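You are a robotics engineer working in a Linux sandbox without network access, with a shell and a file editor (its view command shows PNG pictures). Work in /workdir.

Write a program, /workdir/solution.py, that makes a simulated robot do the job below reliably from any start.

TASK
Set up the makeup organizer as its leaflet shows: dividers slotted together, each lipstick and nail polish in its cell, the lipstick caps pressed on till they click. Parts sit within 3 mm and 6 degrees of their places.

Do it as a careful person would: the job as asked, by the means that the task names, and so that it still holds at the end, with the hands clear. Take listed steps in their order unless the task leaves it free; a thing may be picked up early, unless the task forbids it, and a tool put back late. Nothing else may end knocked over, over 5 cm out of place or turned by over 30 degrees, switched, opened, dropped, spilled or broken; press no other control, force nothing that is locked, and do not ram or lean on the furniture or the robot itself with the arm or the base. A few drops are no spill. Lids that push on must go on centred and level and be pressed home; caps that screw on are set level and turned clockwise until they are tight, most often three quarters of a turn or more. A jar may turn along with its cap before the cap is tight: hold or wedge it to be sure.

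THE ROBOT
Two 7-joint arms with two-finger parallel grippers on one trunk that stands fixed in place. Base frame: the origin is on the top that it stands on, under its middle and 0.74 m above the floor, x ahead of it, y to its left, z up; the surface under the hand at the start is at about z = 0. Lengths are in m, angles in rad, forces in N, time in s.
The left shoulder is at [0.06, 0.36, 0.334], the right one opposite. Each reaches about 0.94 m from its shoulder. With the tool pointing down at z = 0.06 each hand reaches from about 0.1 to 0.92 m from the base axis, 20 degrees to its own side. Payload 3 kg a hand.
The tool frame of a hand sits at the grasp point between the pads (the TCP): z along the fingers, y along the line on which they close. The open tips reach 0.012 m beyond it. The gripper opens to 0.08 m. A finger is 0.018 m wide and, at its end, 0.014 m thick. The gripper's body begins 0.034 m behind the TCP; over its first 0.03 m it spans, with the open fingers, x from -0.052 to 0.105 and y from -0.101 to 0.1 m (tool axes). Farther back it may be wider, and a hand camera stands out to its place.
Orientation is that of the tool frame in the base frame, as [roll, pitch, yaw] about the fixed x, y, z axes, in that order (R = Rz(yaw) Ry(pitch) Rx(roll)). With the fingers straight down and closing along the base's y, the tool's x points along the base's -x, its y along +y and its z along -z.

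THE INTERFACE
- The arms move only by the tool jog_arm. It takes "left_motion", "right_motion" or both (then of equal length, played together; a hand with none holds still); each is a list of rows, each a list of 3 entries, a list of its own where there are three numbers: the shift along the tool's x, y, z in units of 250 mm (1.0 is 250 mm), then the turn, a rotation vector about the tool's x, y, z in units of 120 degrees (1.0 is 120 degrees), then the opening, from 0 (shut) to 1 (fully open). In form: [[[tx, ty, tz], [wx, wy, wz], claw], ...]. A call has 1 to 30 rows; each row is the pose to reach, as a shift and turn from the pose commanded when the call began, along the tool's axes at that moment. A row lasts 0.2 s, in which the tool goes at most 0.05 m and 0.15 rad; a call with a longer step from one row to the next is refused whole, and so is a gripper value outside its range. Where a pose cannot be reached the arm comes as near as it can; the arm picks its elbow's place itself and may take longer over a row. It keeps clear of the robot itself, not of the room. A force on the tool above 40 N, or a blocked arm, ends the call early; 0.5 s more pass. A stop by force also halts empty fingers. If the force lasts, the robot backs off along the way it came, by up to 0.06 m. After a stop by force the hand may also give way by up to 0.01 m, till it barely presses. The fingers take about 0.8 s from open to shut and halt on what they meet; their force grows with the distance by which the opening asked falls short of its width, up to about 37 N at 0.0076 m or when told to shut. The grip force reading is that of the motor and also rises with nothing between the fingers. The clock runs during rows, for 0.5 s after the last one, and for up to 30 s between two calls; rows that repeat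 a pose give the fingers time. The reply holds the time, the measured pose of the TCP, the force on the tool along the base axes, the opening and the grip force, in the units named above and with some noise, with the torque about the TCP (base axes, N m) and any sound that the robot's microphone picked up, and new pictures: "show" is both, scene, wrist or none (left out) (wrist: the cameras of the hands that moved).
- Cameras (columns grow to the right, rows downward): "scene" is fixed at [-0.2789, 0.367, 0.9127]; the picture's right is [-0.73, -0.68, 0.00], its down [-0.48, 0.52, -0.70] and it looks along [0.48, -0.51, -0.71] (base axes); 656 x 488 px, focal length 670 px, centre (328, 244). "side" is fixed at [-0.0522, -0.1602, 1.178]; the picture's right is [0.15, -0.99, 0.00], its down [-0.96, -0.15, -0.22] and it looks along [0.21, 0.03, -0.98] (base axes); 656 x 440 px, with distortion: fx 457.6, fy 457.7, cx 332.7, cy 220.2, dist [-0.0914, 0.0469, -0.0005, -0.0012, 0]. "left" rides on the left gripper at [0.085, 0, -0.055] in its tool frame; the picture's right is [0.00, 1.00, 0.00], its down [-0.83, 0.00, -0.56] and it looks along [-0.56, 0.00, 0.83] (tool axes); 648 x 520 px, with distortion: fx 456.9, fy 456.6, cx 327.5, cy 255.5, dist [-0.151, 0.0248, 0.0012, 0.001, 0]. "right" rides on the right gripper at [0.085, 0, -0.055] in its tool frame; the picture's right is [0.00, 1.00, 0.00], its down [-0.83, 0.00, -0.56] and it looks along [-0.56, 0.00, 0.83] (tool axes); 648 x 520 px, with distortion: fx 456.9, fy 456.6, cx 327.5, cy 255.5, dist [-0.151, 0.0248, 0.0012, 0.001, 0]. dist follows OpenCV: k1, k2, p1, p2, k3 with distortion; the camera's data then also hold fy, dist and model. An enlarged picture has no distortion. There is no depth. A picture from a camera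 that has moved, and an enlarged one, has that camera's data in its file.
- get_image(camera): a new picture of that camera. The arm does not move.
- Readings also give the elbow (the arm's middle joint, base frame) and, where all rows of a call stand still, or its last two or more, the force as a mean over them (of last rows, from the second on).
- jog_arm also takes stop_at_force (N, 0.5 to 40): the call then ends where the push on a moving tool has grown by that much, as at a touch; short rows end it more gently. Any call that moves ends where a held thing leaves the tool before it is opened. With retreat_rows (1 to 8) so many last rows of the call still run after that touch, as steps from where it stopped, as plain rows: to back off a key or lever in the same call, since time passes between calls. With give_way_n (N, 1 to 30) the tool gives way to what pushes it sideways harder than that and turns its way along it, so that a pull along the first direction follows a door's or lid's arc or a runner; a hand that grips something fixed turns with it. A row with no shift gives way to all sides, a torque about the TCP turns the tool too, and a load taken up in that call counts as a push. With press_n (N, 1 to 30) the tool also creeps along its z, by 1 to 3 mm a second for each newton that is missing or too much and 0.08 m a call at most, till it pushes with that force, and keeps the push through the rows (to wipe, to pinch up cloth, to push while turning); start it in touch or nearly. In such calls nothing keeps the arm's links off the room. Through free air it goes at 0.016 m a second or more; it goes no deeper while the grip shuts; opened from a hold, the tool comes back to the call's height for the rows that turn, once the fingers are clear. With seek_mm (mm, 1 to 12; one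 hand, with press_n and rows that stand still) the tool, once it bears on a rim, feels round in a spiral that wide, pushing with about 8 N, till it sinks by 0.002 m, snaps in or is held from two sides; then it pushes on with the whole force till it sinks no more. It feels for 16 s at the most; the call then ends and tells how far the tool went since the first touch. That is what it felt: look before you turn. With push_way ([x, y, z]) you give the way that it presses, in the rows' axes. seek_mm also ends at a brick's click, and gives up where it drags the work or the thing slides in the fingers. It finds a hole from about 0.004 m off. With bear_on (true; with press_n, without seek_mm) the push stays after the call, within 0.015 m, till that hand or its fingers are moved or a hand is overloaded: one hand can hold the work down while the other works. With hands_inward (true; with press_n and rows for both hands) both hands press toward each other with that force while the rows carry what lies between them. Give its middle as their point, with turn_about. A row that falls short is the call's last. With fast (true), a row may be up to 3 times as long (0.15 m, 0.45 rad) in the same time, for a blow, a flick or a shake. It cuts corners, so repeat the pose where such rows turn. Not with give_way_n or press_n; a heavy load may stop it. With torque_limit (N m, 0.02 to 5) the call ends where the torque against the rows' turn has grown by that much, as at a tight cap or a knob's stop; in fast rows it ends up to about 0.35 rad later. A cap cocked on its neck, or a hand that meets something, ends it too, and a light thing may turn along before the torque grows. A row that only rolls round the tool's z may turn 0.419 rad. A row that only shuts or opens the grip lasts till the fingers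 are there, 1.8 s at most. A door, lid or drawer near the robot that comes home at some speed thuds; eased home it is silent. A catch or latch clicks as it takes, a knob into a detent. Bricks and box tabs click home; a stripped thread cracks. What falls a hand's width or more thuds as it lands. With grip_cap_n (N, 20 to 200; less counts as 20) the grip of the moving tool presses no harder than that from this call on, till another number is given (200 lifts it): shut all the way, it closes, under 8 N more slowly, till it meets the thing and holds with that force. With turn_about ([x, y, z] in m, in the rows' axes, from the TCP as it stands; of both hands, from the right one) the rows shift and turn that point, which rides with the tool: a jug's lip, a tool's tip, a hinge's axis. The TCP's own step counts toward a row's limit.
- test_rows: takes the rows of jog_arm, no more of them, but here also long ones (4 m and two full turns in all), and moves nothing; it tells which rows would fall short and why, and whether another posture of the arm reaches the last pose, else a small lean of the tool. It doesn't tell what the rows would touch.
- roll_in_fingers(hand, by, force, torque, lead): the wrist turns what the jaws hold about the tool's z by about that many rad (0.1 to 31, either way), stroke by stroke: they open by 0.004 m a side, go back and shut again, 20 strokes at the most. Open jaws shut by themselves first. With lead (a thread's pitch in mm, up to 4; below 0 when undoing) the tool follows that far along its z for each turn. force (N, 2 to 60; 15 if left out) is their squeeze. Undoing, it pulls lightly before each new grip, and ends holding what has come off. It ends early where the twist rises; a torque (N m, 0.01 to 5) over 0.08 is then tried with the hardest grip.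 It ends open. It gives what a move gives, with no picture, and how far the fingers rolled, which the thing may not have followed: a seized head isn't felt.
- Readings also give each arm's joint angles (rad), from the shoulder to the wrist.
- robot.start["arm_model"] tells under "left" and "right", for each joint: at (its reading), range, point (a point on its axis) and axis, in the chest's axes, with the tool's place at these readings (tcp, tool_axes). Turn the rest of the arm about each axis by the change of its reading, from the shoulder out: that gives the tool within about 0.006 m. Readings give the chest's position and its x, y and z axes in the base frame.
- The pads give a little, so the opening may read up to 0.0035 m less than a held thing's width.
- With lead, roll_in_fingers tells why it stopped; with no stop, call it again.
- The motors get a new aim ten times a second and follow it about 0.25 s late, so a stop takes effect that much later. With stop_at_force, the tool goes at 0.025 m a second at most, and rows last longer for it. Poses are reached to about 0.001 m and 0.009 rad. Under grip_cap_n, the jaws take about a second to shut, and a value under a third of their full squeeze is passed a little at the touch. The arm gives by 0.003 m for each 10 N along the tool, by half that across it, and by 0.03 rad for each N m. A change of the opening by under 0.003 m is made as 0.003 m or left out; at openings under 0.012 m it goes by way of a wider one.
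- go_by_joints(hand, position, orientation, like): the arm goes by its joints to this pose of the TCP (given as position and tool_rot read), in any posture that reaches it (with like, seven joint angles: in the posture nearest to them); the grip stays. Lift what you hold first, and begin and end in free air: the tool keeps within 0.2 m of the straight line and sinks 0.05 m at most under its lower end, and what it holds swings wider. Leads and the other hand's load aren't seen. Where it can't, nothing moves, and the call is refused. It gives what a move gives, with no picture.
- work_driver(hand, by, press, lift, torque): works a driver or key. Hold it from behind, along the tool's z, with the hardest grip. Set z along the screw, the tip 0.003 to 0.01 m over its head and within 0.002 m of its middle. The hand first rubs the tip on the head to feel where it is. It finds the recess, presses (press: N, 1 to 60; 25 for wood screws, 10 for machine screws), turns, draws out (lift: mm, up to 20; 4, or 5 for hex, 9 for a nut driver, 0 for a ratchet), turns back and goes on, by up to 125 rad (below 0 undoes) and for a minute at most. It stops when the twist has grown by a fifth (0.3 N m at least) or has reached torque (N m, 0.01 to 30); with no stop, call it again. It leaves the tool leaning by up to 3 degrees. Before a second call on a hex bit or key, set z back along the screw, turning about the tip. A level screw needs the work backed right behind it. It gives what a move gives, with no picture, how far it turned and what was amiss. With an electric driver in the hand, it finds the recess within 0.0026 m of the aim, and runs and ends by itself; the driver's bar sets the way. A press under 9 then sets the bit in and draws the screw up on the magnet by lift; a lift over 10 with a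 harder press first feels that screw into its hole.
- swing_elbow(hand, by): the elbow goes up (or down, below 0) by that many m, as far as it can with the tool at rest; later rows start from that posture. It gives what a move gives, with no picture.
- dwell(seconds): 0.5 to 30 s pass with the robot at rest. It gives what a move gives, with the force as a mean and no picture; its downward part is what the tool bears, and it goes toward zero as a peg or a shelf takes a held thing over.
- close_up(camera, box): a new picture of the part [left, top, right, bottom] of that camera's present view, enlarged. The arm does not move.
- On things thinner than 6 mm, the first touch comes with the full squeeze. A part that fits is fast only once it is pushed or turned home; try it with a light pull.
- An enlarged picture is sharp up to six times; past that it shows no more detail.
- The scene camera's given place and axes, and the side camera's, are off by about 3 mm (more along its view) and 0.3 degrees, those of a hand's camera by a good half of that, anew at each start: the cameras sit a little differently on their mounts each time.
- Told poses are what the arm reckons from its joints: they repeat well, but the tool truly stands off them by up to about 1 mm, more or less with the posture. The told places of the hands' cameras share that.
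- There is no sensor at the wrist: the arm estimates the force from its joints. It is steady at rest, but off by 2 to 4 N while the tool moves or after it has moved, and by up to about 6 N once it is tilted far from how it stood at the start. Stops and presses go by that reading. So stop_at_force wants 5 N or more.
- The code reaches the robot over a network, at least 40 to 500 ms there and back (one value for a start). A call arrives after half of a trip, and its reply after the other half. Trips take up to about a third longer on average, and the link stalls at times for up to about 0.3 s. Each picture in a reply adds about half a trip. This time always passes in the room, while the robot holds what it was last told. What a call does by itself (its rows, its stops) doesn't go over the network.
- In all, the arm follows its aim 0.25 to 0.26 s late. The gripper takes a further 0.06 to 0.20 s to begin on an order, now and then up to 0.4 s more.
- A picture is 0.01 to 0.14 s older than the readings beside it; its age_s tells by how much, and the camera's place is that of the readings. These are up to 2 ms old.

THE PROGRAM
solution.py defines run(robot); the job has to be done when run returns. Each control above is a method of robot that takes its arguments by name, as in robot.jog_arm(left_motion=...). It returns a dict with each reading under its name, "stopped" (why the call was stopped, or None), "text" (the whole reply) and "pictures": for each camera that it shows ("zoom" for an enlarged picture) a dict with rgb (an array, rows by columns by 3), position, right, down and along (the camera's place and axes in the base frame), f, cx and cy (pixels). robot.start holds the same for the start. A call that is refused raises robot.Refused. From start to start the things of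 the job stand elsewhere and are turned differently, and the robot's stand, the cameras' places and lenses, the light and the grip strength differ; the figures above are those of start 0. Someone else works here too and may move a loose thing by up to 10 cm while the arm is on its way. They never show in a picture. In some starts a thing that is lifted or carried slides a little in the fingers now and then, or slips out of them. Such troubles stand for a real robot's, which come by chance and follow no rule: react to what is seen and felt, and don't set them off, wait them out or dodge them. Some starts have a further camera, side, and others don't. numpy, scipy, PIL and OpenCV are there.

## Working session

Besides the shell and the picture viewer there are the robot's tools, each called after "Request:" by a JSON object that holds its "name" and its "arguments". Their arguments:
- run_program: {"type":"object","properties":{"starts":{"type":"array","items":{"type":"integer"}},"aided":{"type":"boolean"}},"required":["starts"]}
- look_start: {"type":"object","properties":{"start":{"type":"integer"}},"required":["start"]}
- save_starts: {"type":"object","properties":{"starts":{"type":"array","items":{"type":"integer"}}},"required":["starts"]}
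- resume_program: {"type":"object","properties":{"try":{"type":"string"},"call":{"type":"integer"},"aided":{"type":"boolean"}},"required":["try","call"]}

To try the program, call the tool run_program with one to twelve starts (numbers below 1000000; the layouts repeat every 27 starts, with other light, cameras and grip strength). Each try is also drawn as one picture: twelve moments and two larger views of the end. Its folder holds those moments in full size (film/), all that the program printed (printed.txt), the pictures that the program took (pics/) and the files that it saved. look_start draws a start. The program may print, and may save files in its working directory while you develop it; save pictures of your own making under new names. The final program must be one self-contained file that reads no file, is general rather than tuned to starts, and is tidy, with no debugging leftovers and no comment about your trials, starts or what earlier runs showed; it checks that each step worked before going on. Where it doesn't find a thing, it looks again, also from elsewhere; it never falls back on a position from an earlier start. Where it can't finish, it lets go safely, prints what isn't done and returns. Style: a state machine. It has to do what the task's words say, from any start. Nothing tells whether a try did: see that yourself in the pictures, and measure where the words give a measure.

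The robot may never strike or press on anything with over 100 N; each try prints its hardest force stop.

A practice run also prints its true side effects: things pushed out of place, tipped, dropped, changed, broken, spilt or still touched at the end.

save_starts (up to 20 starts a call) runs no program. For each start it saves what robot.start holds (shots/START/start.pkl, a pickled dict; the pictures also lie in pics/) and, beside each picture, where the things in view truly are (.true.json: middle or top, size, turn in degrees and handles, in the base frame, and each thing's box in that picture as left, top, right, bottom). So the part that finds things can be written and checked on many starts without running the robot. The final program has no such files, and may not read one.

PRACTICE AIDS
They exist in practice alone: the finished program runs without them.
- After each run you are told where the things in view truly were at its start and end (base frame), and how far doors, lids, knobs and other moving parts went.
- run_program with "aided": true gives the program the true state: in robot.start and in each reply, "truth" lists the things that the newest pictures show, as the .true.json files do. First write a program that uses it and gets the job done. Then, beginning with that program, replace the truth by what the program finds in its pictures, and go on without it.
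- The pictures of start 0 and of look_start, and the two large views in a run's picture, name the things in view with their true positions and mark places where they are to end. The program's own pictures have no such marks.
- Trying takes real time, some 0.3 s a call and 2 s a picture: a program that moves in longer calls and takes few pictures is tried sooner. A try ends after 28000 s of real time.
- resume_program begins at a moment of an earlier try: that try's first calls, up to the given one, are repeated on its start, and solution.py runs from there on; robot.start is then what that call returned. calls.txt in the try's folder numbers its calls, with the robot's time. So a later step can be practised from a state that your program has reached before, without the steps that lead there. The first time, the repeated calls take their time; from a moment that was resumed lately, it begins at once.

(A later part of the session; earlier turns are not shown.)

```bash
cd /workdir/dev; cat src/c_drive.py; cat src/g_plan.py
```

```text
# ---------------------------------------------------------------- moving and taking pictures

CAMERA_MOUNT = shift(0.085, 0, -0.055) @ turn(Y, -34.2 * DEG) @ turn(Z, 90 * DEG)
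ROW_SHIFT, ROW_TURN, MOST_ROWS = 0.25, 120 * DEG, 30
FINE_PIXEL = 0.12 * MM


class Driver:
    """The robot's controls, in terms of poses."""

    def __init__(self, robot, table):
        self.robot = robot
        self.arms = [Arm(name, robot.start) for name in ("left", "right")]
        self.room = Room(self.arms, table)
        self.shunned = []
        self.reply, self.clicked = None, False
        self.take(robot.start)
        for arm in self.arms:
            arm.aim = arm.pose

    def take(self, reply):
        self.reply = reply
        self.clicked |= "snap" in reply.get("text", "")
        for arm in self.arms:
            arm.read(reply)
        for arm in self.arms:
            if arm.load is not None and arm.gap < 0.4 * arm.held_gap:
                dropped, arm.load, arm.aim = arm.load, None, arm.pose
                dropped.lose()
                raise Setback("the %s slipped out of the fingers" % dropped.name)

    @staticmethod
    def rows(arm, twists):
        return [[(twist[:3] / ROW_SHIFT).tolist(), (twist[3:] / ROW_TURN).tolist(), arm.opening / FULL_OPENING]
                for twist in twists]

    def jog(self, arm, goal, step=0.03, pause=0, **options):
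        """Move straight to a pose, so far in each row. Tells whether the hand arrived."""
        twist = twist_between(arm.aim, goal)
        count = max(1, math.ceil(max(norm(twist[:3]) / step, norm(twist[3:]) / 0.12)))
        if count + pause > MOST_ROWS:
            return (self.jog(arm, arm.aim @ twist_pose(twist / 2), step, **options)
                    and self.jog(arm, goal, step, pause, **options))
        twists = [twist * min(k / count, 1) for k in range(1, count + pause + 1)]
        self.take(self.robot.jog_arm(**{arm.name + "_motion": self.rows(arm, twists)}, **options))
        text = self.reply["text"]
        arrived = not self.reply["stopped"] and "out of reach" not in text
        if "on the row's line" in text:
            done = twist_between(arm.aim, arm.pose)[:3] @ twist[:3] / max(norm(twist[:3]) ** 2, 1e-12)
            arm.aim = arm.aim @ twist_pose(twist * np.clip(done, 0, 1))
        else:
            arm.aim = goal if arrived else arm.pose
        return arrived

    def feel(self, arm, goal, step, force):
        """Move slowly towards a pose till something pushes back. Tells whether the hand got there."""
        return self.jog(arm, goal, step, stop_at_force=force)

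    def seek(self, arm):
        """Bear down on a rim and feel round for the way in."""
        self.jog(arm, arm.aim, pause=1, press_n=6, seek_mm=3, push_way=(-arm.aim[Z, :3]).tolist())
        arm.aim = arm.pose

    def set_opening(self, arm, opening, **options):
        arm.opening = float(np.clip(opening, 0, FULL_OPENING))
        self.jog(arm, arm.aim, pause=2, **options)

    def travel(self, arm, joints):
        """Go through free air to a posture."""
        for attempt in range(3):
            if arm.is_near(joints, 2 * MM):
                return
            steps = Route(self.room, arm, joints, attempt).steps()
            if steps is None:
                break
            if all(self.go_by_joints(arm, step) for step in steps):
                return
        self.shunned.append((arm.name, joints))
        raise Setback("the %s arm found no way" % arm.name)

    def go_by_joints(self, arm, joints):
        """Go to a nearby posture; where the robot will not, lead the tool the same way. Tells whether it is there."""
        pose = arm.tool_at(joints)
        try:
            self.take(self.robot.go_by_joints(
                hand=arm.name, position=pose[:3, 3].tolist(), like=joints.tolist(),
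                orientation=Rotation.from_matrix(pose[:3, :3]).as_euler("xyz").tolist()))
            arrived = not self.reply["stopped"] and norm(arm.pose[:3, 3] - pose[:3, 3]) < 5 * MM
            arm.aim = pose if arrived else arm.pose
        except self.robot.Refused:
            arrived = all(self.jog(arm, between) for between in arm.tool_at(np.linspace(arm.joints, joints, 4)[1:]))
        return arrived and arm.is_near(joints, 0.06)

    def park(self, arm):
        if not arm.is_near(PARKED, 0.06):
            self.travel(arm, PARKED)

    def bring(self, arm, joints):
        """Get the other arm out of the way, then go to a posture."""
        self.park(self.room.other(arm))
        self.travel(arm, joints)

    def try_to_bring(self, arm, joints):
        load = arm.load
        try:
            self.bring(arm, joints)
        except Setback:
            if arm.load is not load:
                raise
            return False
        return True

    def picture(self, arm):
        return self.view(arm, self.robot.get_image(camera=arm.name)["pictures"][arm.name])

    def close_up(self, view, points):
        """An enlarged picture of the part of a view, just taken, that holds these points."""
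        pixels = np.clip(view.project(points), 0, view.size)
        low, high = pixels.min(0), pixels.max(0)
        share = max(((high - low + 30) / view.size).max(), FINE_PIXEL / view.pixel_size(points.mean(0)))
        half = view.size / 2 * min(share, 1)
        middle = np.clip((low + high) / 2, half, view.size - half)
        box = np.concatenate([middle - half, middle + half]).round().astype(int).tolist()
        return self.view(view.arm, self.robot.close_up(camera=view.arm.name, box=box)["pictures"]["zoom"])

    def view(self, arm, data):
        return View(data, arm, np.concatenate([TRUNK, arm.balls()[BALL_LINK <= 1], self.room.other(arm).balls()]))


def viewing_pose(point, distance, yaw, pitch):
    """The tool pose at which the hand's camera looks at a point; at 34 degrees of pitch it looks straight down."""
    rotation = (turn(Z, yaw) @ TOOL_DOWN @ turn(Y, pitch) @ CAMERA_MOUNT)[:3, :3]
    return make_pose(point, rotation) @ shift(z=-distance) @ inverse(CAMERA_MOUNT)


# ---------------------------------------------------------------- where the parts belong, and how to get them there

COLUMNS = dict(zip(COLOURS, (-60, -20, 20, 60)))
CAP_SEAT, CAP_LOOSE = 35.8 * MM, 10 * MM
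# A hand that leans more than the second angle hides the lipstick under the cap from its own camera.
MOST_TILT, MOST_CAP_TILT, MOST_DIVIDER_TILT = 62 * DEG, 54 * DEG, 40 * DEG
TOLERANCE = {LONG: (2.2 * MM, 3 * DEG), SHORT: (2.2 * MM, 4 * DEG), LIPSTICK: (2.3 * MM, 4 * DEG),
             POLISH: (2.9 * MM, 5 * DEG), CAP: (9 * MM, 10 * DEG)}


class Place:
    """A place in the tray, whose label is at -y. A cap's place is on the lipstick in that cell."""

    def __init__(self, table, kind, colour, x, y, yaws):
        self.table, self.kind, self.colour = table, kind, colour
        self.local, self.yaws = shift(x * MM, y * MM, SEAT[TRAY]), yaws
        self.parts = [part for part in table.parts if part.kind == kind and part.colour in (None, colour)]
        self.lipstick = next((part for part in table.parts
                              if kind == CAP and (part.kind, part.colour) == (LIPSTICK, colour)), None)
        self.release_height = CAP_LOOSE if kind == CAP else 0
        self.most_tilt = {CAP: MOST_CAP_TILT, LONG: MOST_DIVIDER_TILT, SHORT: MOST_DIVIDER_TILT}.get(kind, MOST_TILT)
        self.name = "cap of the " + self.lipstick.name if kind == CAP else self.parts[0].name

    def poses(self):
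        seat = self.table.tray.pose @ self.local
        if self.kind == CAP:
            seat = make_pose(apply(self.lipstick.pose, (0, 0, CAP_SEAT)), seat[:3, :3])
        return [seat @ turn(Z, yaw) for yaw in self.yaws]

    def suits(self, grasp):
        return tilt(self.poses()[0] @ inverse(grasp.hold)) < self.most_tilt

    def filled(self):
        """A stand-in for what will be in this place."""
        thing = Thing(CAPPED if self.kind == CAP else self.kind, self.colour)
        thing.base, thing.local = self.table.tray, self.local @ turn(Z, self.yaws[0])
        return thing

    def nearest_pose(self, thing):
        """The pose in this place that a thing gets to with the least turn."""
        pose = min(self.poses(), key=lambda pose: norm(twist_between(pose, thing.pose)[3:]))
        return pose @ turn(Z, twist_between(pose, thing.pose)[5]) if thing.is_round else pose

    def miss(self, thing):
        """How far a thing is from this place: its middle in metres, and its turn in radians."""
        pose = self.nearest_pose(thing)
        return norm(thing.middle - apply(pose, thing.shape.middle)), norm(twist_between(pose, thing.pose)[3:])

    def holds(self, part):
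        return part in self.parts and (np.array(self.miss(part)) < TOLERANCE[self.kind]).all()

    def is_ready(self):
        return self.table.tray.pose is not None and (self.kind != CAP or self.lipstick.base is self.table.tray)

    def occupant(self):
        return next((part for part in self.table.riders(self.table.tray) if self.is_ready() and self.holds(part)), None)

    def is_done(self):
        return self.lipstick.kind == CAPPED if self.kind == CAP else self.occupant() is not None


def leaflet_places(table):
    """The places in the order of the leaflet's steps."""
    return ([Place(table, LONG, None, 0, -4, (0, math.pi))]
            + [Place(table, SHORT, None, x, 0, (math.pi / 2,)) for x in (0, -40, 40)]
            + [Place(table, LIPSTICK, colour, x, -20, CIRCLE) for colour, x in COLUMNS.items()]
            + [Place(table, CAP, colour, x, -20, CIRCLE) for colour, x in COLUMNS.items()]
            + [Place(table, POLISH, colour, x, 16, CIRCLE[::6]) for colour, x in COLUMNS.items()])


HOVER = 0.085
PITCHES = np.radians([0, 12, -12, 25, -25, 38, -34, -39, 46, 52, 60])
RELEASE_PLAY, FINGER_TIP, FINGER_HALF_WIDTH = 7 * MM, 12 * MM, 9 * MM
TABLE_MARGIN, LOW_HAND, FOOT_MARGIN, MOST_RISE = 2.5 * MM, 1.5 * MM, 33 * MM, 6.5 * MM
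DRAW, SLIDES = 0.04, (0.044, 0.025)
EASY_POSTURE, AWKWARD_POSTURE = 0.25, 2.2

# Where the fingers may take each kind: towards the camera and up from the foot, the width there (all mm), the cost.
GRIPS = {LONG: [(20, 28, 4, 0), (-20, 28, 4, 0.6), (58, 28, 4, 0.8), (-58, 28, 4, 1.2)],
         SHORT: [(-18, 28, 4, 0), (18, 28, 4, 0.5)],
         LIPSTICK: [(0, 53, 17.8, 0), (0, 29, 23.6, 0.3)], POLISH: [(0, 54, 17.4, 0), (0, 65, 17.4, 0.3)],
         CAPPED: [(0, 63, 24, 0), (0, 29, 24, 0.3)],
         CAP: [(0, 27, 23.7, 0), (0, 17, 23.7, 0.2), (0, 7, 23.7, 0.4)]}
# A divider that lies flat is taken across its width and stood on end, so that it can then be taken by its faces.
EDGE_GRIPS = {LONG: [(x, 14, 28, 0) for x in (-62, 62)] + [(x, 14, 28, 0.6) for x in (-20, 20)],
              SHORT: [(x, 14, 28, 0) for x in (-22, 22)]}
# A lying thing may be taken a little askew, for the closing fingers turn it square.
SKEW_GRIPS = {LIPSTICK: (0, 24, 23.6, 0.4), CAPPED: (0, 35, 24, 0.4), POLISH: (0, 18, 31.8, 0.8),
              CAP: (0, 17, 23.7, 0.2)}
SKEWS, SKEW_LENGTH = np.radians([0, 11, -11, 22, -22]), 35 * MM
# A lying cap may also be taken by its ends or across its corners: the turn from the usual grip, and the grip.
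END_GRIPS = [(90, (0, 17.3, 34.6, 0.8)), (55, (0, 17.3, 41.5, 2.5)), (-55, (0, 17.3, 41.5, 2.5))]
# The tray is pinched by the wall of a cell: where (mm), and the turn of the fingers.
WALL_GRIPS = ([(x, y, yaw) for x in COLUMNS.values() for y in (-39, 39) for yaw in (0, 180)]
              + [(x, y, yaw) for x in (-83, 83) for y in (-20, 16) for yaw in (-90, 90)])
WALL_GRIP_HEIGHT, WALL_THICKNESS = 35 * MM, 9.9 * MM

Grasp = collections.namedtuple("Grasp", "cost thing pose hold width opening")
Reach = collections.namedtuple("Reach", "cost arm pose joints way")
Pick = collections.namedtuple("Pick", "cost grasp reach step", defaults=[None])


def tightness(gap):
    return 80 * max(0, 0.009 - gap)


def tilt(pose):
    """The angle between a tool and straight down."""
    return math.acos(np.clip(-pose[Z, Z], -1, 1))


def stages(step):
    """The shifts that lead along a step."""
    return line_between(np.eye(4), shift(*step), 0.01)


def around(balls, point, distance=0.3):
    return balls[norm(balls[:, :3] - point) < distance + balls[:, 3]]


def grip_frames(thing):
    """The most upright tool poses that take a thing, each with the width, the cost and a skew."""
    pose, found = thing.pose, []
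    if thing.kind == TRAY:
        return [(pose @ shift(x * MM, y * MM, WALL_GRIP_HEIGHT) @ turn(Z, yaw * DEG) @ TOOL_DOWN, WALL_THICKNESS, 0, 0)
                for x, y, yaw in WALL_GRIPS]
    if thing.is_divider:
        lines = [side * pose[:3, Z if thing.lies_flat else Y] for side in (-1, 1)]
    elif abs(pose[Z, Z]) > 0.995:
        lines = rot(Z, CIRCLE + heading(pose[:3, X]))[..., X]
    else:
        lines = [side * unit(np.cross(pose[:3, Z], UP)) for side in (-1, 1)]
    grips = list(itertools.product(lines, (EDGE_GRIPS if thing.lies_flat else GRIPS)[thing.kind], [0]))
    if thing.kind in SKEW_GRIPS and abs(pose[Z, Z]) < 0.2:
        grips += itertools.product(lines, [SKEW_GRIPS[thing.kind]], SKEWS)
        grips += [(rot(Z, yaw * DEG) @ line, grip, 0) for line in lines for yaw, grip in END_GRIPS if thing.kind == CAP]
    for closing, (x, z, width, cost), skew in grips:
        down = unit(closing * closing[Z] - UP)
        axes = np.column_stack([np.cross(closing, down), closing, down])
        side = math.copysign(1, axes[:, X] @ pose[:3, X])
        found.append((make_pose(apply(pose, (side * x * MM, 0, z * MM)), axes), width * MM, cost + 3 * abs(skew), skew))
    return found


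class Planner:
    """Chooses how to take a thing and where to let go of it. It holds for one state of the table."""

    def __init__(self, room, shunned):
        self.room, self.table, self.shunned = room, room.table, shunned
        self.reaches, self.puts = {}, {}

    def reach(self, arm, pose, way=UP):
        """How an arm comes down to a tool pose along a straight way, or None."""
        key = (arm.name, way is UP, *pose.round(3).ravel())
        if key not in self.reaches:
            poses = [above(pose, HOVER, way), pose]
            is_free = self.passes_leaflet(*poses)
            self.reaches[key] = self.room.best_posture(arm, poses, shun=self.shunned) if is_free else None
        return self.reaches[key] and Reach(self.reaches[key][0], arm, pose, self.reaches[key][1], way)

    def passes_leaflet(self, start, end):
        """The leaflet leans, so a hand that has room beside it may still meet it higher up."""
        balls = around(self.table.leaflet.balls(), start[:3, 3], 0.22)
        return not len(balls) or all(box_gap(hand_boxes(0), pose, balls) > 3 * MM
                                     for pose in line_between(end, start, 0.03))

    def upright_reach(self, arm, grasp):
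        fingers, foot = hand_boxes(grasp.opening)[5:7], arm.balls()[BALL_LINK == 0]
        return box_gap(fingers, above(grasp.pose, HOVER), foot) > FOOT_MARGIN and self.reach(arm, grasp.pose)
< truncated lines 307-323 >
...e grasps that the surroundings leave room for, the best first.

        What stands on its head is taken off its middle, so that the finger tips clear the table when it is laid down.
        """
        room, own, found = self.room, thing.balls(), []
        balls = around(room.obstacles() if obstacles is None else obstacles, thing.middle)
        is_propped = thing.middle[Z] > 25 * MM and not (thing.stands or thing.lies_flat)
        for (frame, width, cost, skew), pitch, least_rise in itertools.product(
                grip_frames(thing), PITCHES, (0, MOST_RISE) if is_propped else (0,)):
            square = frame @ turn(Y, pitch)
            if thing.lies_flat:
                square = above(square, FINGER_TIP * math.cos(pitch) + FINGER_HALF_WIDTH * abs(math.sin(pitch)) + MM / 2)
            if thing.is_upside_down and thing.is_round and pitch:
                square = shift(*-MOST_RISE * unit(square[:3, Z] * (1, 1, 0))) @ square
            rise = max(least_rise, TABLE_MARGIN - room.hand_height(square, width + 0.02))
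            square = above(square, rise)
            if rise > MOST_RISE or box_gap(hand_boxes(width + 3 * MM), square, own) < 0.8 * MM:
                continue
            pose = make_pose(square[:3, 3], rot(Z, skew) @ square[:3, :3])
            span = width * math.cos(skew) + SKEW_LENGTH * abs(math.sin(skew))
            gap, opening = max((room.hand_gap(pose, span + play, balls), span + play) for play in (0.009, 0.018))
            hold = inverse(square) @ thing.pose
            if thing.is_round:
                by_ends = abs(hold[Y, Z]) > 0.95
                hold = hold @ turn(Z, heading(hold[Z, :3]) if by_ends else heading(hold[Y, :3]) - math.pi / 2)
            if gap > 2 * MM:
                cost += 0.5 * abs(pitch) + tightness(gap) + least_rise / MOST_RISE
                found.append(Grasp(cost, thing, pose, hold, width, opening))
        return sorted(found, key=lambda grasp: grasp.cost)

    def picks(self, grasps, bound=lambda: np.inf):
        """The grasps that an arm can reach, for as long as they may cost less than the bound."""
        for grasp in grasps:
            if grasp.cost + EASY_POSTURE > bound():
                return
            for arm in self.room.arms:
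                reach = self.upright_reach(arm, grasp) or self.slanting_reach(arm, grasp)
                if reach and grasp.cost + reach.cost < bound():
                    yield Pick(grasp.cost + reach.cost, grasp, reach)

    def can_take(self, thing, obstacles=None):
        return any(self.picks(self.grasps(thing, obstacles)))

    def can_fill(self, place):
        return any(self.picks(filter(place.suits, self.grasps(place.filled()))))

    def put(self, arm, grasp, goals, least_gap, least_height=LOW_HAND):
        """The easiest way to bring a held thing to one of the goals, or None."""
        room, opening, options, best = self.room, grasp.width + RELEASE_PLAY, [], None
        poses = [goal @ inverse(grasp.hold) for goal in goals]
        if tilt(poses[0]) > MOST_TILT or room.hand_height(poses[0], opening) < least_height:
            return None
        balls = around(room.obstacles(grasp.thing), goals[0][:3, 3])
        for pose in poses:
            gap = room.hand_gap(pose, opening, balls)
            if gap > least_gap:
                options.append((tightness(gap) + tilt(pose), pose))
        for cost, pose in sorted(options, key=lambda option: option[0]):
            if best and cost + EASY_POSTURE > best.cost:
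                break
            reach = self.reach(arm, pose)
            if reach and (best is None or cost + reach.cost < best.cost):
                best = reach._replace(cost=cost + reach.cost)
        return best

    def put_in(self, arm, grasp, place):
        key = (arm.name, place, *grasp.hold.round(3).ravel())
        if key not in self.puts:
            goals = [above(pose, place.release_height) for pose in place.poses()]
            self.puts[key] = self.put(arm, grasp, goals, 1.2 * MM) if place.suits(grasp) else None
        return self.puts[key]

    def direct_pick(self, things, place, good_enough=0.0):
        """The best pick from which one of the things can go straight to the place, or None."""
        best = Pick(np.inf, None, None)
        grasps = sorted((grasp for thing in things for grasp in self.grasps(thing)), key=lambda grasp: grasp.cost)
        grasps = [grasp for grasp in grasps if place.suits(grasp)]
        for pick in self.picks(grasps, lambda: best.cost - EASY_POSTURE if best.cost > good_enough else 0):
            put = self.put_in(pick.reach.arm, pick.grasp, place)
            if put and pick.cost + put.cost < best.cost:
                best = pick._replace(cost=pick.cost + put.cost)
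        return best if best.grasp else None

    def press(self, thing, top, arm_at_hand):
        """The easiest way to set the shut fingers on the top of a thing, flat if it can be, or None."""
        balls, yaws = self.room.obstacles(thing), heading(self.table.tray.pose[:3, X]) + CIRCLE[::2]
        for pitches in ([0], [12, -12], [25, -25], [38]):
            poses = [shift(*top) @ turn(Z, yaw) @ TOOL_DOWN @ turn(Y, pitch * DEG)
                     @ shift(np.sign(pitch) * FINGER_HALF_WIDTH, 0, -FINGER_TIP) for yaw in yaws for pitch in pitches]
            reaches = [self.reach(arm, pose) for pose in poses if self.room.hand_gap(pose, 0, balls) > 3 * MM
                       for arm in self.room.arms]
            if any(reaches):
                return min(filter(None, reaches), key=lambda reach: reach.cost + (reach.arm is not arm_at_hand))
        return None

    def draw(self, thing):
        """A way to pin a wedged part down with the shut fingers, with the step that draws it out, or None."""
        skin, balls = thing.skin, around(self.room.obstacles(thing), thing.middle)
        crest = skin[skin[:, Z] > skin[:, Z].max() - 2 * MM]
        for top in crest.mean(0), crest[0], crest[-1]:
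            reach = self.press(thing, top, None)
            options = []
            for step in rot(Z, CIRCLE)[..., X] * DRAW if reach else ():
                moves = stages(step)
                if min(self.room.hand_gap(move @ reach.pose, 0, balls) for move in moves) > 1 * MM:
                    options.append((sum(thing.gap_to(move @ thing.pose, balls) for move in moves), step))
            if options:
                return reach, max(options, key=lambda option: option[0])[1]
        return None

    def sliding_pick(self, things):
        """A pick that slides the tray to where one of the things can be taken, or that prepares for it, or None."""
        room, tray = self.room, self.table.tray
        balls = room.obstacles(tray, *self.table.riders(tray))
        steps = self.helpful_steps(things, balls)
        if not steps:
            return None
        picks = sorted(itertools.islice(self.picks(self.grasps(tray)), 60), key=lambda pick: pick.cost)
        for step, pick in itertools.product(steps, picks):
            pose, moves = pick.grasp.pose, stages(step)
            if min(room.hand_gap(move @ pose, pick.grasp.opening, balls) for move in moves) > 2 * MM:
                poses = [above(pose, HOVER), pose, moves[-1] @ pose, above(moves[-1] @ pose, HOVER)]
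                found = room.best_posture(pick.reach.arm, poses, shun=self.shunned)
                if found:
                    return pick._replace(reach=pick.reach._replace(joints=found[1], way=UP), step=step)
        return self.clearing_pick([tray], 0)

    def helpful_steps(self, things, balls):
        """The steps of the tray that let one of the things be taken, the best first. None leads far from its place."""
        tray, start, found = self.table.tray, self.table.tray.pose, []
        least_gap = min(tray.gap_to(start, balls) - 1 * MM, 5 * MM)
        count = sum(len(self.grasps(thing)) for thing in things)
        for length, way in itertools.product(SLIDES, rot(Z, CIRCLE[::2])[..., X]):
            step = length * way - self.table.tray_shift
            if min(tray.gap_to(move @ start, balls) for move in stages(step)) > least_gap:
                tray.pose = shift(*step) @ start
                grasps = sorted((grasp for thing in things for grasp in self.grasps(thing)), key=lambda g: g.cost)
                if len(grasps) > count and any(self.picks(grasps)):
                    found.append((len(grasps), step))
                tray.pose = start
        return [step for _, step in sorted(found, key=lambda option: -option[0])]

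    def free_spots(self, thing):
        """Open places on the table, the best first."""
        spots = np.array([(x, y) for x in np.arange(0.2, 0.58, 0.025) for y in np.arange(-0.55, 0.4, 0.025)])
        balls = self.room.obstacles(thing)
        balls = balls[balls[:, Z] < 0.2][::5]
        space = np.array([(norm(balls[:, :2] - spot) - balls[:, 3]).min() for spot in spots]) - thing.shape.radius
        score = np.minimum(space, 0.08) - 0.08 * norm(spots - (0.36, -0.05))
        score[space < 0.015] = -np.inf
        found = []
        while len(found) < 5 and np.isfinite(score.max()):
            found.append(spots[score.argmax()])
            score[norm(spots - found[-1]) < 0.12] = -np.inf
        return found

    def set_downs(self, arm, grasp):
        """Ways to put a held thing down on an open place: standing if it can be, else lying in one of many turns."""
        thing = grasp.thing
        ways = [np.eye(4)] if thing.kind != CAP or thing.examined else []
        ways += [turn(axis, side * math.pi / 2) for axis in ((Y,) if thing.is_round else (Y, X)) for side in (-1, 1)]
        for way, spot in itertools.product(ways + [grasp.pose @ grasp.hold], self.free_spots(thing)):
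            goals = [shift(*spot) @ thing.set_down(turn(Z, yaw) @ way) for yaw in CIRCLE]
            groups = [goals] if way[Z, Z] > 0.5 else [goals[k:k + 3] for k in range(0, len(goals), 3)]
            height = LOW_HAND if way[Z, Z] > 0.5 and not thing.is_divider else -TABLE_MARGIN
            yield from filter(None, (self.put(arm, grasp, group, 4 * MM, height) for group in groups))

    def put_as_taken(self, arm, grasp):
        """A way to put a thing down with the hand leaning as when it took it, right below if that is free, or None."""
        thing, balls, taken = grasp.thing, self.room.obstacles(), grasp.pose @ grasp.hold
        for spot in [thing.middle[:2]] + self.free_spots(thing):
            goals = [shift(*spot) @ thing.set_down(turn(Z, yaw) @ taken) for yaw in CIRCLE]
            for group in (goals[:1], goals) if thing.gap_to(goals[0], balls) > 3 * MM else ():
                put = self.put(arm, grasp, group, 2 * MM, -FINGER_TIP)
                if put:
                    return put
        return None

    def put_aside(self, arm, grasp, place):
        """Where to put down a thing that cannot go to its place as it is held, and how much that helps (0 to 2)."""
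        thing, best = grasp.thing, (-np.inf, None)
        believed = thing.base, thing.local
        for put in itertools.islice(self.set_downs(arm, grasp), 16):
            thing.put_on(None, put.pose @ grasp.hold)
            pick = place and self.direct_pick([thing], place, 2 * AWKWARD_POSTURE)
            if pick or place is None:
                use = 2 - 0.2 * max(0, pick.cost - 2 * AWKWARD_POSTURE) if pick else 2
            else:
                use = int(best[0] < 1 and (thing.pose[Z, Z] > 0.95 or self.can_stand_up(thing)))
            thing.base, thing.local = believed
            best = max(best, (use - 0.4 * max(0, put.cost - AWKWARD_POSTURE), put), key=lambda option: option[0])
            if best[0] == 2:
                break
        return best

    def can_stand_up(self, thing):
        return any(self.picks(filter(self.stands_up, self.grasps(thing))))

    def stands_up(self, grasp):
        """Whether a thing that is held so can be put down upright, or half way there if it lies flat or on its head."""
        thing = grasp.thing
        angles = (-90, 90) if thing.lies_flat or thing.is_upside_down else (0,)
        poses = [thing.set_down(turn(Y, angle * DEG)) @ inverse(grasp.hold) for angle in angles]
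        return any(tilt(pose) < MOST_TILT and self.room.hand_height(pose, grasp.opening) > LOW_HAND for pose in poses)

    def relay_pick(self, things, place):
        """The best pick from which one of the things can be put down where it is easier to take, or None."""
        best, tried = (-99, None), collections.Counter()
        grasps = [grasp._replace(cost=grasp.cost + (0 if self.stands_up(grasp) else 1.5))
                  for thing in things for grasp in self.grasps(thing)]
        picks = list(itertools.islice(self.picks(sorted(grasps, key=lambda grasp: grasp.cost)), 40))
        for pick in sorted(picks, key=lambda pick: pick.cost):
            sort = (pick.reach.arm, self.stands_up(pick.grasp), *pick.grasp.hold[(Z, X, Z), (Z, Z, X)].round(1))
            tried[sort] += 1
            if tried[sort] == 1 and len(tried) <= 5:
                best = max(best, (self.put_aside(pick.reach.arm, pick.grasp, place)[0], pick), key=lambda b: b[0])
                if best[0] == 2:
                    break
        return best[1]

    def blockers(self, thing):
        """The fewest parts that have to go for a thing to be taken; those in the tray stay if they can."""
        near = [part for part in self.table.known(thing) if part in self.table.parts
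                and not (part.is_divider and part.base) and norm(part.middle - thing.middle) < 0.2]
        if not self.can_take(thing, self.room.obstacles(*near)):
            return []
        for part in sorted(near, key=lambda part: (part.base is None, -norm(part.middle - thing.middle))):
            rest = [other for other in near if other is not part]
            if self.can_take(thing, self.room.obstacles(*rest)):
                near = rest
        return near

    def clearing_pick(self, things, depth=1):
        """A pick that takes away a part that stands in the way of one of the things, or None."""
        blockers = [part for thing in things for part in self.blockers(thing)]
        for part in sorted(blockers, key=lambda part: part.base is not None):
            pick = self.relay_pick([part], None)
            if pick:
                return pick
        return self.clearing_pick(blockers, depth - 1) if depth else None

    def early_pick(self, places, but):
        """A pick that brings out into the open a part that could not be taken once the tray is full, or None."""
        loose = [part for part in self.table.parts if part.base is None]
        later = np.concatenate([self.room.obstacles(*loose)] + [place.filled().balls() for place in places])
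        for part in loose:
            if part not in but and not self.can_take(part, later):
                pick = self.relay_pick([part], None) or self.clearing_pick([part]) or self.sliding_pick([part])
                if pick:
                    return pick
        return None
```

```bash
cd /workdir/dev; cat src/b_arm.py
```

```text
# ---------------------------------------------------------------- the arms and what they may hit

UPPER_ARM = np.array([0.0825, 0, 0.316])
FOREARM = np.array([-0.0825, 0, 0.384])
WRIST_TO_TOOL = np.array([-0.088, 0, 0.207])
PARKED = np.array([-0.8, -0.3, 0.0, 2.35, 0.0, 1.09, -0.3])
READY = np.array([0.2, -0.35, 0.0, 2.4, 0.0, 1.09, 0.0])

# Balls that cover the right arm: link, centre in that link's frame, radius. The left arm mirrors it.
BALLS = np.array([
    (0, 0, 0, -0.30, 0.075), (0, -0.07, 0, -0.29, 0.08), (0, 0, 0, -0.24, 0.068), (0, 0, 0, -0.18, 0.06),
    (0, 0, 0, -0.12, 0.06), (1, 0, -0.08, 0, 0.06), (1, 0, -0.03, 0, 0.062), (1, 0, -0.025, -0.07, 0.06),
    (2, 0, 0.03, 0, 0.062), (2, 0, 0.08, 0, 0.06), (2, 0, 0.025, 0.07, 0.06), (2, 0, 0, 0.12, 0.06),
    (2, 0, 0, 0.17, 0.06), (3, 0, 0, 0.216, 0.06), (3, 0.03, 0.015, 0.265, 0.055),
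    (3, 0.0825, 0.06, 0.316, 0.055), (3, 0.0825, 0.02, 0.316, 0.055), (4, 0, -0.02, 0, 0.055),
    (4, 0, -0.06, 0, 0.055), (4, -0.06, -0.01, 0.05, 0.055), (4, -0.0825, 0, 0.1, 0.06),
    (5, 0, 0, -0.22, 0.06), (5, 0, 0.04, -0.175, 0.05), (5, 0, 0.078, -0.125, 0.036),
    (5, 0, 0.088, -0.07, 0.036), (5, 0, 0.075, 0, 0.055), (6, 0, 0, 0, 0.052), (6, -0.085, 0, 0.01, 0.048),
    (6, -0.085, 0, -0.035, 0.05), (7, 0, 0, -0.135, 0.048), (7, 0, 0.075, -0.088, 0.03),
    (7, 0, -0.075, -0.088, 0.03), (7, 0, 0, -0.08, 0.035), (7, 0, 0.078, -0.058, 0.027),
    (7, 0, -0.078, -0.058, 0.027), (7, 0.087, 0, -0.058, 0.025), (7, -0.025, 0.025, -0.07, 0.035),
    (7, -0.025, -0.025, -0.07, 0.035)])
BALL_LINK, BALL_CENTRE, BALL_RADIUS = BALLS[:, 0].astype(int), BALLS[:, 1:4], BALLS[:, 4]
OWN_PAIRS = np.array([(i, j) for i, j in itertools.combinations(range(len(BALLS)), 2)
                      if (BALL_LINK[i] <= 2 and BALL_LINK[j] >= 5) or (BALL_LINK[i] <= 3 and BALL_LINK[j] >= 6)
                      or (BALL_LINK[i] == 5 and BALL_CENTRE[i, Z] < -0.1 and BALL_CENTRE[j, Z] > -0.1
                          and BALL_LINK[j] == 7)])
TRUNK = np.array([(0.015 - 0.225 * z, 0, z, 0.025) for z in np.arange(0.1, 0.76, 0.03)]
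                 + [(x, 0, 0.08, 0.032) for x in (-0.09, -0.05, -0.01, 0.035)] + [(0, 0, 0.025, 0.05)]
                 + [(-0.14, y, 0.82, 0.07) for y in (-0.05, 0, 0.05)])
# The robot keeps an arm further from its own foot, and from all below the other shoulder, than from the other links.
OWN_BERTH = BALL_RADIUS + 0.013 * ((BALL_LINK == 0) & (BALL_CENTRE[:, Z] < -0.2))
OTHER_BERTH = BALL_RADIUS + np.where(BALL_LINK == 0, 0.023, 0.008)
ABOVE_THINGS, ABOVE_LEAFLET = 0.07, 0.27
ARM_MARGIN = 0.012
HAND_MARGIN = 0.022
JOINT_WEIGHTS = np.array([1, 1, 1, 1, 0.6, 0.6, 0.3])
FULL_OPENING = 0.08


def hand_boxes(opening):
    """The lowest and highest corners of boxes that cover a hand, in its tool frame."""
    half = opening / 2
    return np.array([
        [(-0.032, -0.102, -0.125), (0.032, 0.102, -0.034)],
        [(-0.045, -0.045, -0.21), (0.045, 0.045, -0.1)],
        [(-0.052, -0.05, -0.1), (-0.03, 0.05, -0.043)],
        [(0.03, -0.018, -0.09), (0.09, 0.018, -0.046)],
        [(0.09, -0.018, -0.09), (0.104, 0.018, -0.055)],
        [(-0.009, half, -0.008), (0.009, half + 0.0145, 0.012)],
        [(-0.009, -half - 0.0145, -0.008), (0.009, -half, 0.012)],
        [(-0.0105, half, -0.034), (0.0105, half + 0.026, -0.008)],
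        [(-0.0105, -half - 0.026, -0.034), (0.0105, -half, -0.008)]])


def box_corners(boxes):
    picks = np.array(list(itertools.product((0, 1), repeat=3)))
    return boxes[:, picks, np.arange(3)].reshape(-1, 3)


def box_gap(boxes, pose, balls):
    """The least distance between boxes that ride on a pose and balls (x, y, z, radius)."""
    local = (balls[:, :3] - pose[:3, 3]) @ pose[:3, :3]
    reach = 0.04 + balls[:, 3:]
    near = ((local > boxes[:, 0].min(0) - reach) & (local < boxes[:, 1].max(0) + reach)).all(1)
    if not near.any():
        return 0.04
    local = local[near, None]
    beyond = np.maximum(boxes[:, 0] - local, local - boxes[:, 1])
    distance = norm(np.maximum(beyond, 0)) + np.minimum(beyond.max(-1), 0)
    return min(0.04, (distance - balls[near, 3:]).min())


class Arm:
    """One arm's kinematics, and what it was last told."""

    def __init__(self, name, start):
        model = start["arm_model"][name]
        self.name = name
        self.shoulder = np.array(start["chest position"]) + model["point"][0]
        self.mirror = np.array([1.0, np.sign(model["axis"][0][Z]), 1.0])
        self.limits = np.array(model["range"])
        self.joints = self.pose = self.aim = self.force = self.gap = None
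        self.opening = FULL_OPENING
        self.load = self.held_gap = None
        self.mount_error = np.eye(4)
        self.calibrated = False
        self.mat_tint = None

    def read(self, reply):
        name = self.name
        self.joints = np.array(reply[name + "_joint angles"])
        self.pose = make_pose(reply[name + "_position"],
                              Rotation.from_euler("xyz", reply[name + "_tool_rot"]).as_matrix())
        self.force = np.array(reply[name + "_ft_force"])
        self.gap = reply[name + "_finger_gap"]

    @staticmethod
    def chain(joints):
        """Origins and axes of the links of a right arm, about its shoulder."""
        axes = [np.broadcast_to(np.eye(3), joints.shape[:-1] + (3, 3))]
        for k in range(7):
            axes.append(axes[-1] @ rot(Y if k % 2 else Z, joints[..., k]))
        elbow = axes[3] @ UPPER_ARM
        wrist = elbow + axes[4] @ FOREARM
        return [0 * elbow] * 4 + [elbow, wrist, wrist, wrist + axes[6] @ WRIST_TO_TOOL], axes

    def to_chain(self, pose):
        return (pose[:3, 3] - self.shoulder) * self.mirror, pose[:3, :3] * np.outer(self.mirror, self.mirror)

    def tool_at(self, joints):
        origins, axes = self.chain(joints)
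        poses = np.tile(np.eye(4), joints.shape[:-1] + (1, 1))
        poses[..., :3, :3] = axes[7] * np.outer(self.mirror, self.mirror)
        poses[..., :3, 3] = origins[7] * self.mirror + self.shoulder
        return poses

    def ball_centres(self, joints):
        origins, axes = self.chain(joints)
        origins, axes = np.stack(origins, -2)[..., BALL_LINK, :], np.stack(axes, -3)[..., BALL_LINK, :, :]
        return (origins + (axes @ BALL_CENTRE[:, :, None])[..., 0]) * self.mirror + self.shoulder

    def balls(self, joints=None):
        return np.column_stack([self.ball_centres(self.joints if joints is None else joints), BALL_RADIUS])

    def joint_room(self, joints):
        return np.minimum(joints - self.limits[:, 0], self.limits[:, 1] - joints).min(-1)

    def postures(self, pose):
        """The joint angles that reach a pose, for a sweep of the last joint."""
        position, rotation = self.to_chain(pose)
        q7 = np.arange(self.limits[6, 0], self.limits[6, 1], 0.04)
        hand = rotation @ rot(Z, -q7)
        wrist = position - hand @ WRIST_TO_TOOL
        upper, fore = norm(UPPER_ARM), norm(FOREARM)
        bend = (norm(wrist) ** 2 - upper ** 2 - fore ** 2) / (2 * upper * fore)
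        q4 = (np.arccos(np.clip(bend, -1, 1)) + math.atan2(UPPER_ARM[X], UPPER_ARM[Z])
              - math.atan2(FOREARM[X], FOREARM[Z]))
        in_forearm = rot(Y, -q4) @ UPPER_ARM + FOREARM
        in_hand = np.einsum("nji,nj->ni", hand, wrist)
        sine = -in_hand[:, Y] / in_forearm[:, X]
        valid = (abs(bend) < 1) & (abs(sine) < 1)
        hand, q4, q7, in_forearm, in_hand, sine = (a[valid] for a in (hand, q4, q7, in_forearm, in_hand, sine))
        found = []
        for q5 in (np.arcsin(sine), wrap(math.pi - np.arcsin(sine))):
            q6 = wrap(np.arctan2(in_forearm[:, X] * np.cos(q5), in_forearm[:, Z])
                      - np.arctan2(in_hand[:, X], in_hand[:, Z]))
            axes = hand @ rot(Y, -q6) @ rot(Z, -q5) @ rot(Y, -q4)
            q1 = np.arctan2(axes[:, Y, Z], axes[:, X, Z])
            q2 = np.arccos(np.clip(axes[:, Z, Z], -1, 1))
            q3 = np.arctan2(axes[:, Z, Y], -axes[:, Z, X])
            found.append(np.column_stack([q1, q2, q3, q4, q5, q6, q7]))
            found.append(np.column_stack([wrap(q1 + math.pi), -q2, wrap(q3 + math.pi), q4, q5, q6, q7]))
        found = np.concatenate(found)
        return found[self.joint_room(found) > 0]

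    def follow(self, joints, pose):
        """The least change of these postures that brings the tool to a nearby pose, and which got there."""
        position, rotation = self.to_chain(pose)
        for _ in range(4):
            origins, axes = self.chain(joints)
            error = np.hstack([position - origins[7],
                               Rotation.from_matrix(rotation @ axes[7].transpose(0, 2, 1)).as_rotvec()])
            lines = np.stack([axes[k + 1][..., Y if k % 2 else Z] for k in range(7)], 1)
            levers = origins[7][:, None] - np.stack(origins[1:], 1)
            jacobian = np.concatenate([np.cross(lines, levers), lines], 2)
            normal = jacobian.transpose(0, 2, 1) @ jacobian + 1e-5 * np.eye(6)
            joints = joints + (jacobian @ np.linalg.solve(normal, error[..., None]))[..., 0]
        return joints, norm(error) < 0.002

    def strain(self, joints):
        """How awkward postures are: twisted, stretched or near the end of a joint's range."""
        return (0.4 * abs(joints[..., 2]) + 0.4 * abs(joints[..., 4]) + 0.08 * abs(joints[..., 6] + 0.4)
                + 6 * np.maximum(0.25 - self.joint_room(joints), 0) + 1.5 * np.maximum(1.2 - joints[..., 3], 0)
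                + 2 * np.maximum(0.35 - joints[..., 5], 0) + 1.5 * np.maximum(abs(joints[..., 0]) - 1.9, 0))

    def is_near(self, joints, distance):
        """Whether all links are within a distance of where they are in a posture."""
        return norm(self.ball_centres(joints) - self.ball_centres(self.joints)).max() < distance


class Room:
    """Distances between the robot and everything else."""

    def __init__(self, arms, table):
        self.arms, self.table = arms, table

    def other(self, arm):
        return next(a for a in self.arms if a is not arm)

    @property
    def floor(self):
        """How low a hand may go: it stays high until the leaflet has been found."""
        return ABOVE_LEAFLET if self.table.leaflet.pose is None else 0.0

    def obstacles(self, *but):
        """The trunk, the arms' feet and the surfaces of all things that are not in a hand, as balls."""
        fixed = np.concatenate([TRUNK] + [arm.balls()[BALL_LINK == 0] for arm in self.arms]) + (0, 0, 0, 6 * MM)
        return np.concatenate([fixed] + [thing.balls() for thing in self.table.known(*but)
                                         if thing.base not in self.arms])

    def hand_gap(self, pose, opening, balls):
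        """The least distance of a hand from the balls and the edge of the work space."""
        boxes = hand_boxes(opening)
        corners = apply(pose, box_corners(boxes))
        return min(box_gap(boxes, pose, balls), self.table.inside(corners).min())

    def hand_height(self, pose, opening):
        return apply(pose, box_corners(hand_boxes(opening)))[:, Z].min() - self.floor

    def arm_gap(self, arm, joints, other_joints=None):
        """For each posture, the least distance of the links from the robot itself and from the room."""
        centres = arm.ball_centres(joints)
        first, second = OWN_PAIRS.T
        gaps = [norm(centres[:, first] - centres[:, second]) - OWN_BERTH[first] - OWN_BERTH[second]]
        centres, radii = centres[:, BALL_LINK >= 2], BALL_RADIUS[BALL_LINK >= 2]
        links = BALL_LINK[BALL_LINK >= 2] < 7
        balls = np.concatenate([TRUNK + (0, 0, 0, 8 * MM), self.other(arm).balls(other_joints)])
        balls[len(TRUNK):, 3] = OTHER_BERTH
        flat = centres.reshape(-1, 3)
        squares = (flat ** 2).sum(1)[:, None] + (balls[:, :3] ** 2).sum(1) - 2 * flat @ balls[:, :3].T
        gaps.append((np.sqrt(np.maximum(squares, 0)) - balls[:, 3]).min(1).reshape(len(joints), -1) - radii)
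        lowest = np.maximum(ABOVE_THINGS, self.floor * (centres[:, links, X] > 0.3))
        gaps.append(centres[:, links, Z] - radii[links] - lowest)
        gaps.append(self.table.inside(centres) - radii + 0.015)
        if self.table.leaflet.pose is not None:
            gaps.append(self.table.leaflet.distance(centres[:, links]) - radii[links] - 0.005)
        return np.concatenate(gaps, 1).min(1)

    def best_posture(self, arm, poses, other_joints=PARKED, shun=()):
        """The easiest way for an arm to run straight through the poses: (cost, first joints) or None.

        The last pose is the tightest, so the search begins there and works back.
        """
        joints = arm.postures(poses[-1])
        cost = arm.strain(joints)
        order = np.argsort(cost)[arm.joint_room(joints[np.argsort(cost)]) > 0.04]
        if not len(order):
            return None
        joints, cost = joints[order], cost[order]
        gap = self.arm_gap(arm, joints, other_joints)
        keep = np.flatnonzero(gap > ARM_MARGIN)
        keep = keep[::max(1, len(keep) // 24)]
        joints, cost, gap = joints[keep], cost[keep], gap[keep]
        for later, earlier in zip(poses[:0:-1], poses[-2::-1]):
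            for pose in line_between(later, earlier, 0.04):
                if not len(joints):
                    return None
                moved, arrived = arm.follow(joints, pose)
                gap = np.minimum(gap, self.arm_gap(arm, moved, other_joints))
                keep = (arrived & (gap > ARM_MARGIN) & (arm.joint_room(moved) > 0.03)
                        & (abs(moved - joints).max(1) < 0.6))
                joints, cost, gap = moved[keep], np.maximum(cost, arm.strain(moved))[keep], gap[keep]
        cost = cost + 40 * np.maximum(0.04 - gap, 0)
        shun = [bad for name, bad in shun if name == arm.name]
        failures = sum(norm(twist_between(arm.tool_at(bad), poses[0]) * np.repeat([1, 0.1], 3)) < 0.03 for bad in shun)
        cost += failures if failures < 3 else np.inf
        for bad in shun:
            cost[abs(joints - bad).max(1) < 0.25] = np.inf
        if not np.isfinite(cost).any():
            return None
        return cost.min(), joints[cost.argmin()]


class Route:
    """A search for a way through free air from where an arm is to a posture. Each attempt gives another way."""

    def __init__(self, room, arm, goal, attempt):
        self.room, self.arm, self.attempt = room, arm, attempt
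        self.balls = room.obstacles()
        self.ends = np.array([arm.joints, goal])
        poses = [arm.tool_at(joints) for joints in self.ends]
        self.end_places = np.array([pose[:3, 3] for pose in poses])
        self.end_arm_gaps = room.arm_gap(arm, self.ends)
        self.end_hand_gaps = np.array([self.hand_gap(pose) for pose in poses])

    def hand_gap(self, pose):
        load, opening = self.arm.load, max(self.arm.opening, self.arm.gap)
        gap = min(self.room.hand_gap(pose, opening, self.balls), self.room.hand_height(pose, opening) - 0.03)
        return gap if load is None else min(gap, load.gap_to(pose @ load.local, self.balls))

    def is_clear(self, start, end):
        """Whether the arm can go between two postures with all joints turning evenly.

        Only near the two ends of the route may it come as close to anything as it is there.
        """
        count = max(3, math.ceil(abs(end - start).max() / 0.04))
        joints = np.linspace(start, end, count)
        needed = (self.end_arm_gaps + 0.01 * norm(joints[:, None] - self.ends)).min(1)
        if (self.room.arm_gap(self.arm, joints) < np.minimum(needed, ARM_MARGIN + 0.005) - 0.002).any():
            return False
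        poses = self.arm.tool_at(joints)
        places = poses[:, :3, 3]
        if places[:, Z].min() < min(places[0, Z], places[-1, Z]) - 0.035:
            return False
        needed = (self.end_hand_gaps + 0.15 * norm(places[:, None] - self.end_places)).min(1)
        return all(self.hand_gap(pose) > min(least, HAND_MARGIN) - 0.002 for pose, least in zip(poses, needed))

    def raised(self, joints):
        """A posture and those that bring the hand straight up from it."""
        arm, chain = self.arm, [joints]
        for rise in (0.03, 0.05, 0.07):
            higher, arrived = arm.follow(chain[-1][None], shift(z=rise) @ arm.tool_at(chain[-1]))
            if not (arrived[0] and arm.joint_room(higher[0]) > 0.02 and self.is_clear(chain[-1], higher[0])):
                break
            chain.append(higher[0])
        return chain

    def steps(self):
        """The postures to go through, each a short way from the last, or None. A load is kept low."""
        corners = self.find()
        if corners is None:
            return None
        path, stride = [self.ends[0]], (0.9, 0.6, 1.4)[self.attempt % 3]
        for corner in corners:
            count = math.ceil(norm((corner - path[-1]) * JOINT_WEIGHTS) / stride)
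            path += list(np.linspace(path[-1], corner, count + 1)[1:])
        for k in 2 * list(range(1, len(path) - 1)) if self.arm.load and not self.attempt else ():
            path[k] = self.lowered(*path[k - 1:k + 2])
        return path[1:]

    def lowered(self, before, joints, after):
        pose = self.arm.tool_at(joints)
        excess = pose[Z, 3] - self.end_places[:, Z].min()
        for share in (1, 0.6, 0.3) if excess > 0.01 else ():
            (lower,), (arrived,) = self.arm.follow(joints[None], above(pose, -share * excess))
            if (arrived and self.arm.strain(lower) < self.arm.strain(joints) + 0.3
                    and self.is_clear(before, lower) and self.is_clear(lower, after)):
                return lower
        return joints

    def find(self):
        start, goal = self.ends
        if self.attempt > 1 and self.is_clear(start, READY) and self.is_clear(READY, goal):
            return [READY, goal]
        if self.is_clear(start, goal):
            return [goal]
        trees = [[(joints, k - 1) for k, joints in enumerate(self.raised(end))] for end in self.ends]
        random, limits = np.random.default_rng(self.attempt), self.arm.limits
        grown = trees
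        for count in range(500):
            for tree in grown:
                facing = trees[tree is trees[0]]
                nearest = self.nearest(facing, tree[-1][0])
                if self.is_clear(tree[-1][0], facing[nearest][0]):
                    path = self.branch(tree, len(tree) - 1)[::-1] + self.branch(facing, nearest)
                    return self.shorten(path if tree is trees[0] else path[::-1])
            middle = (READY, start, goal, start + (goal - start) * random.random())[count % 4]
            aim = np.clip(middle + random.normal(0, min(0.02 * count, 0.7), 7), *(limits + (0.1, -0.1)).T)
            grown = [tree for tree in trees if self.grow(tree, aim)]
        return None

    def grow(self, tree, aim):
        nearest = self.nearest(tree, aim)
        origin = tree[nearest][0]
        for reach in (1.2, 0.4):
            joints = origin + (aim - origin) * min(1, reach / max(norm(aim - origin), 1e-6))
            if self.arm.tool_at(joints)[Z, 3] > 0.15 and self.is_clear(origin, joints):
                tree.append((joints, nearest))
                return True
        return False

    @staticmethod
    def nearest(tree, joints):
        return int(norm((np.array([node[0] for node in tree]) - joints) * JOINT_WEIGHTS).argmin())

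    @staticmethod
    def branch(tree, index):
        found = []
        while index >= 0:
            joints, index = tree[index]
            found.append(joints)
        return found

    def shorten(self, path):
        kept, index = [], 0
        while index < len(path) - 1:
            index = next((k for k in range(len(path) - 1, index + 1, -1) if self.is_clear(path[index], path[k])),
                         index + 1)
            kept.append(path[index])
        return kept
```

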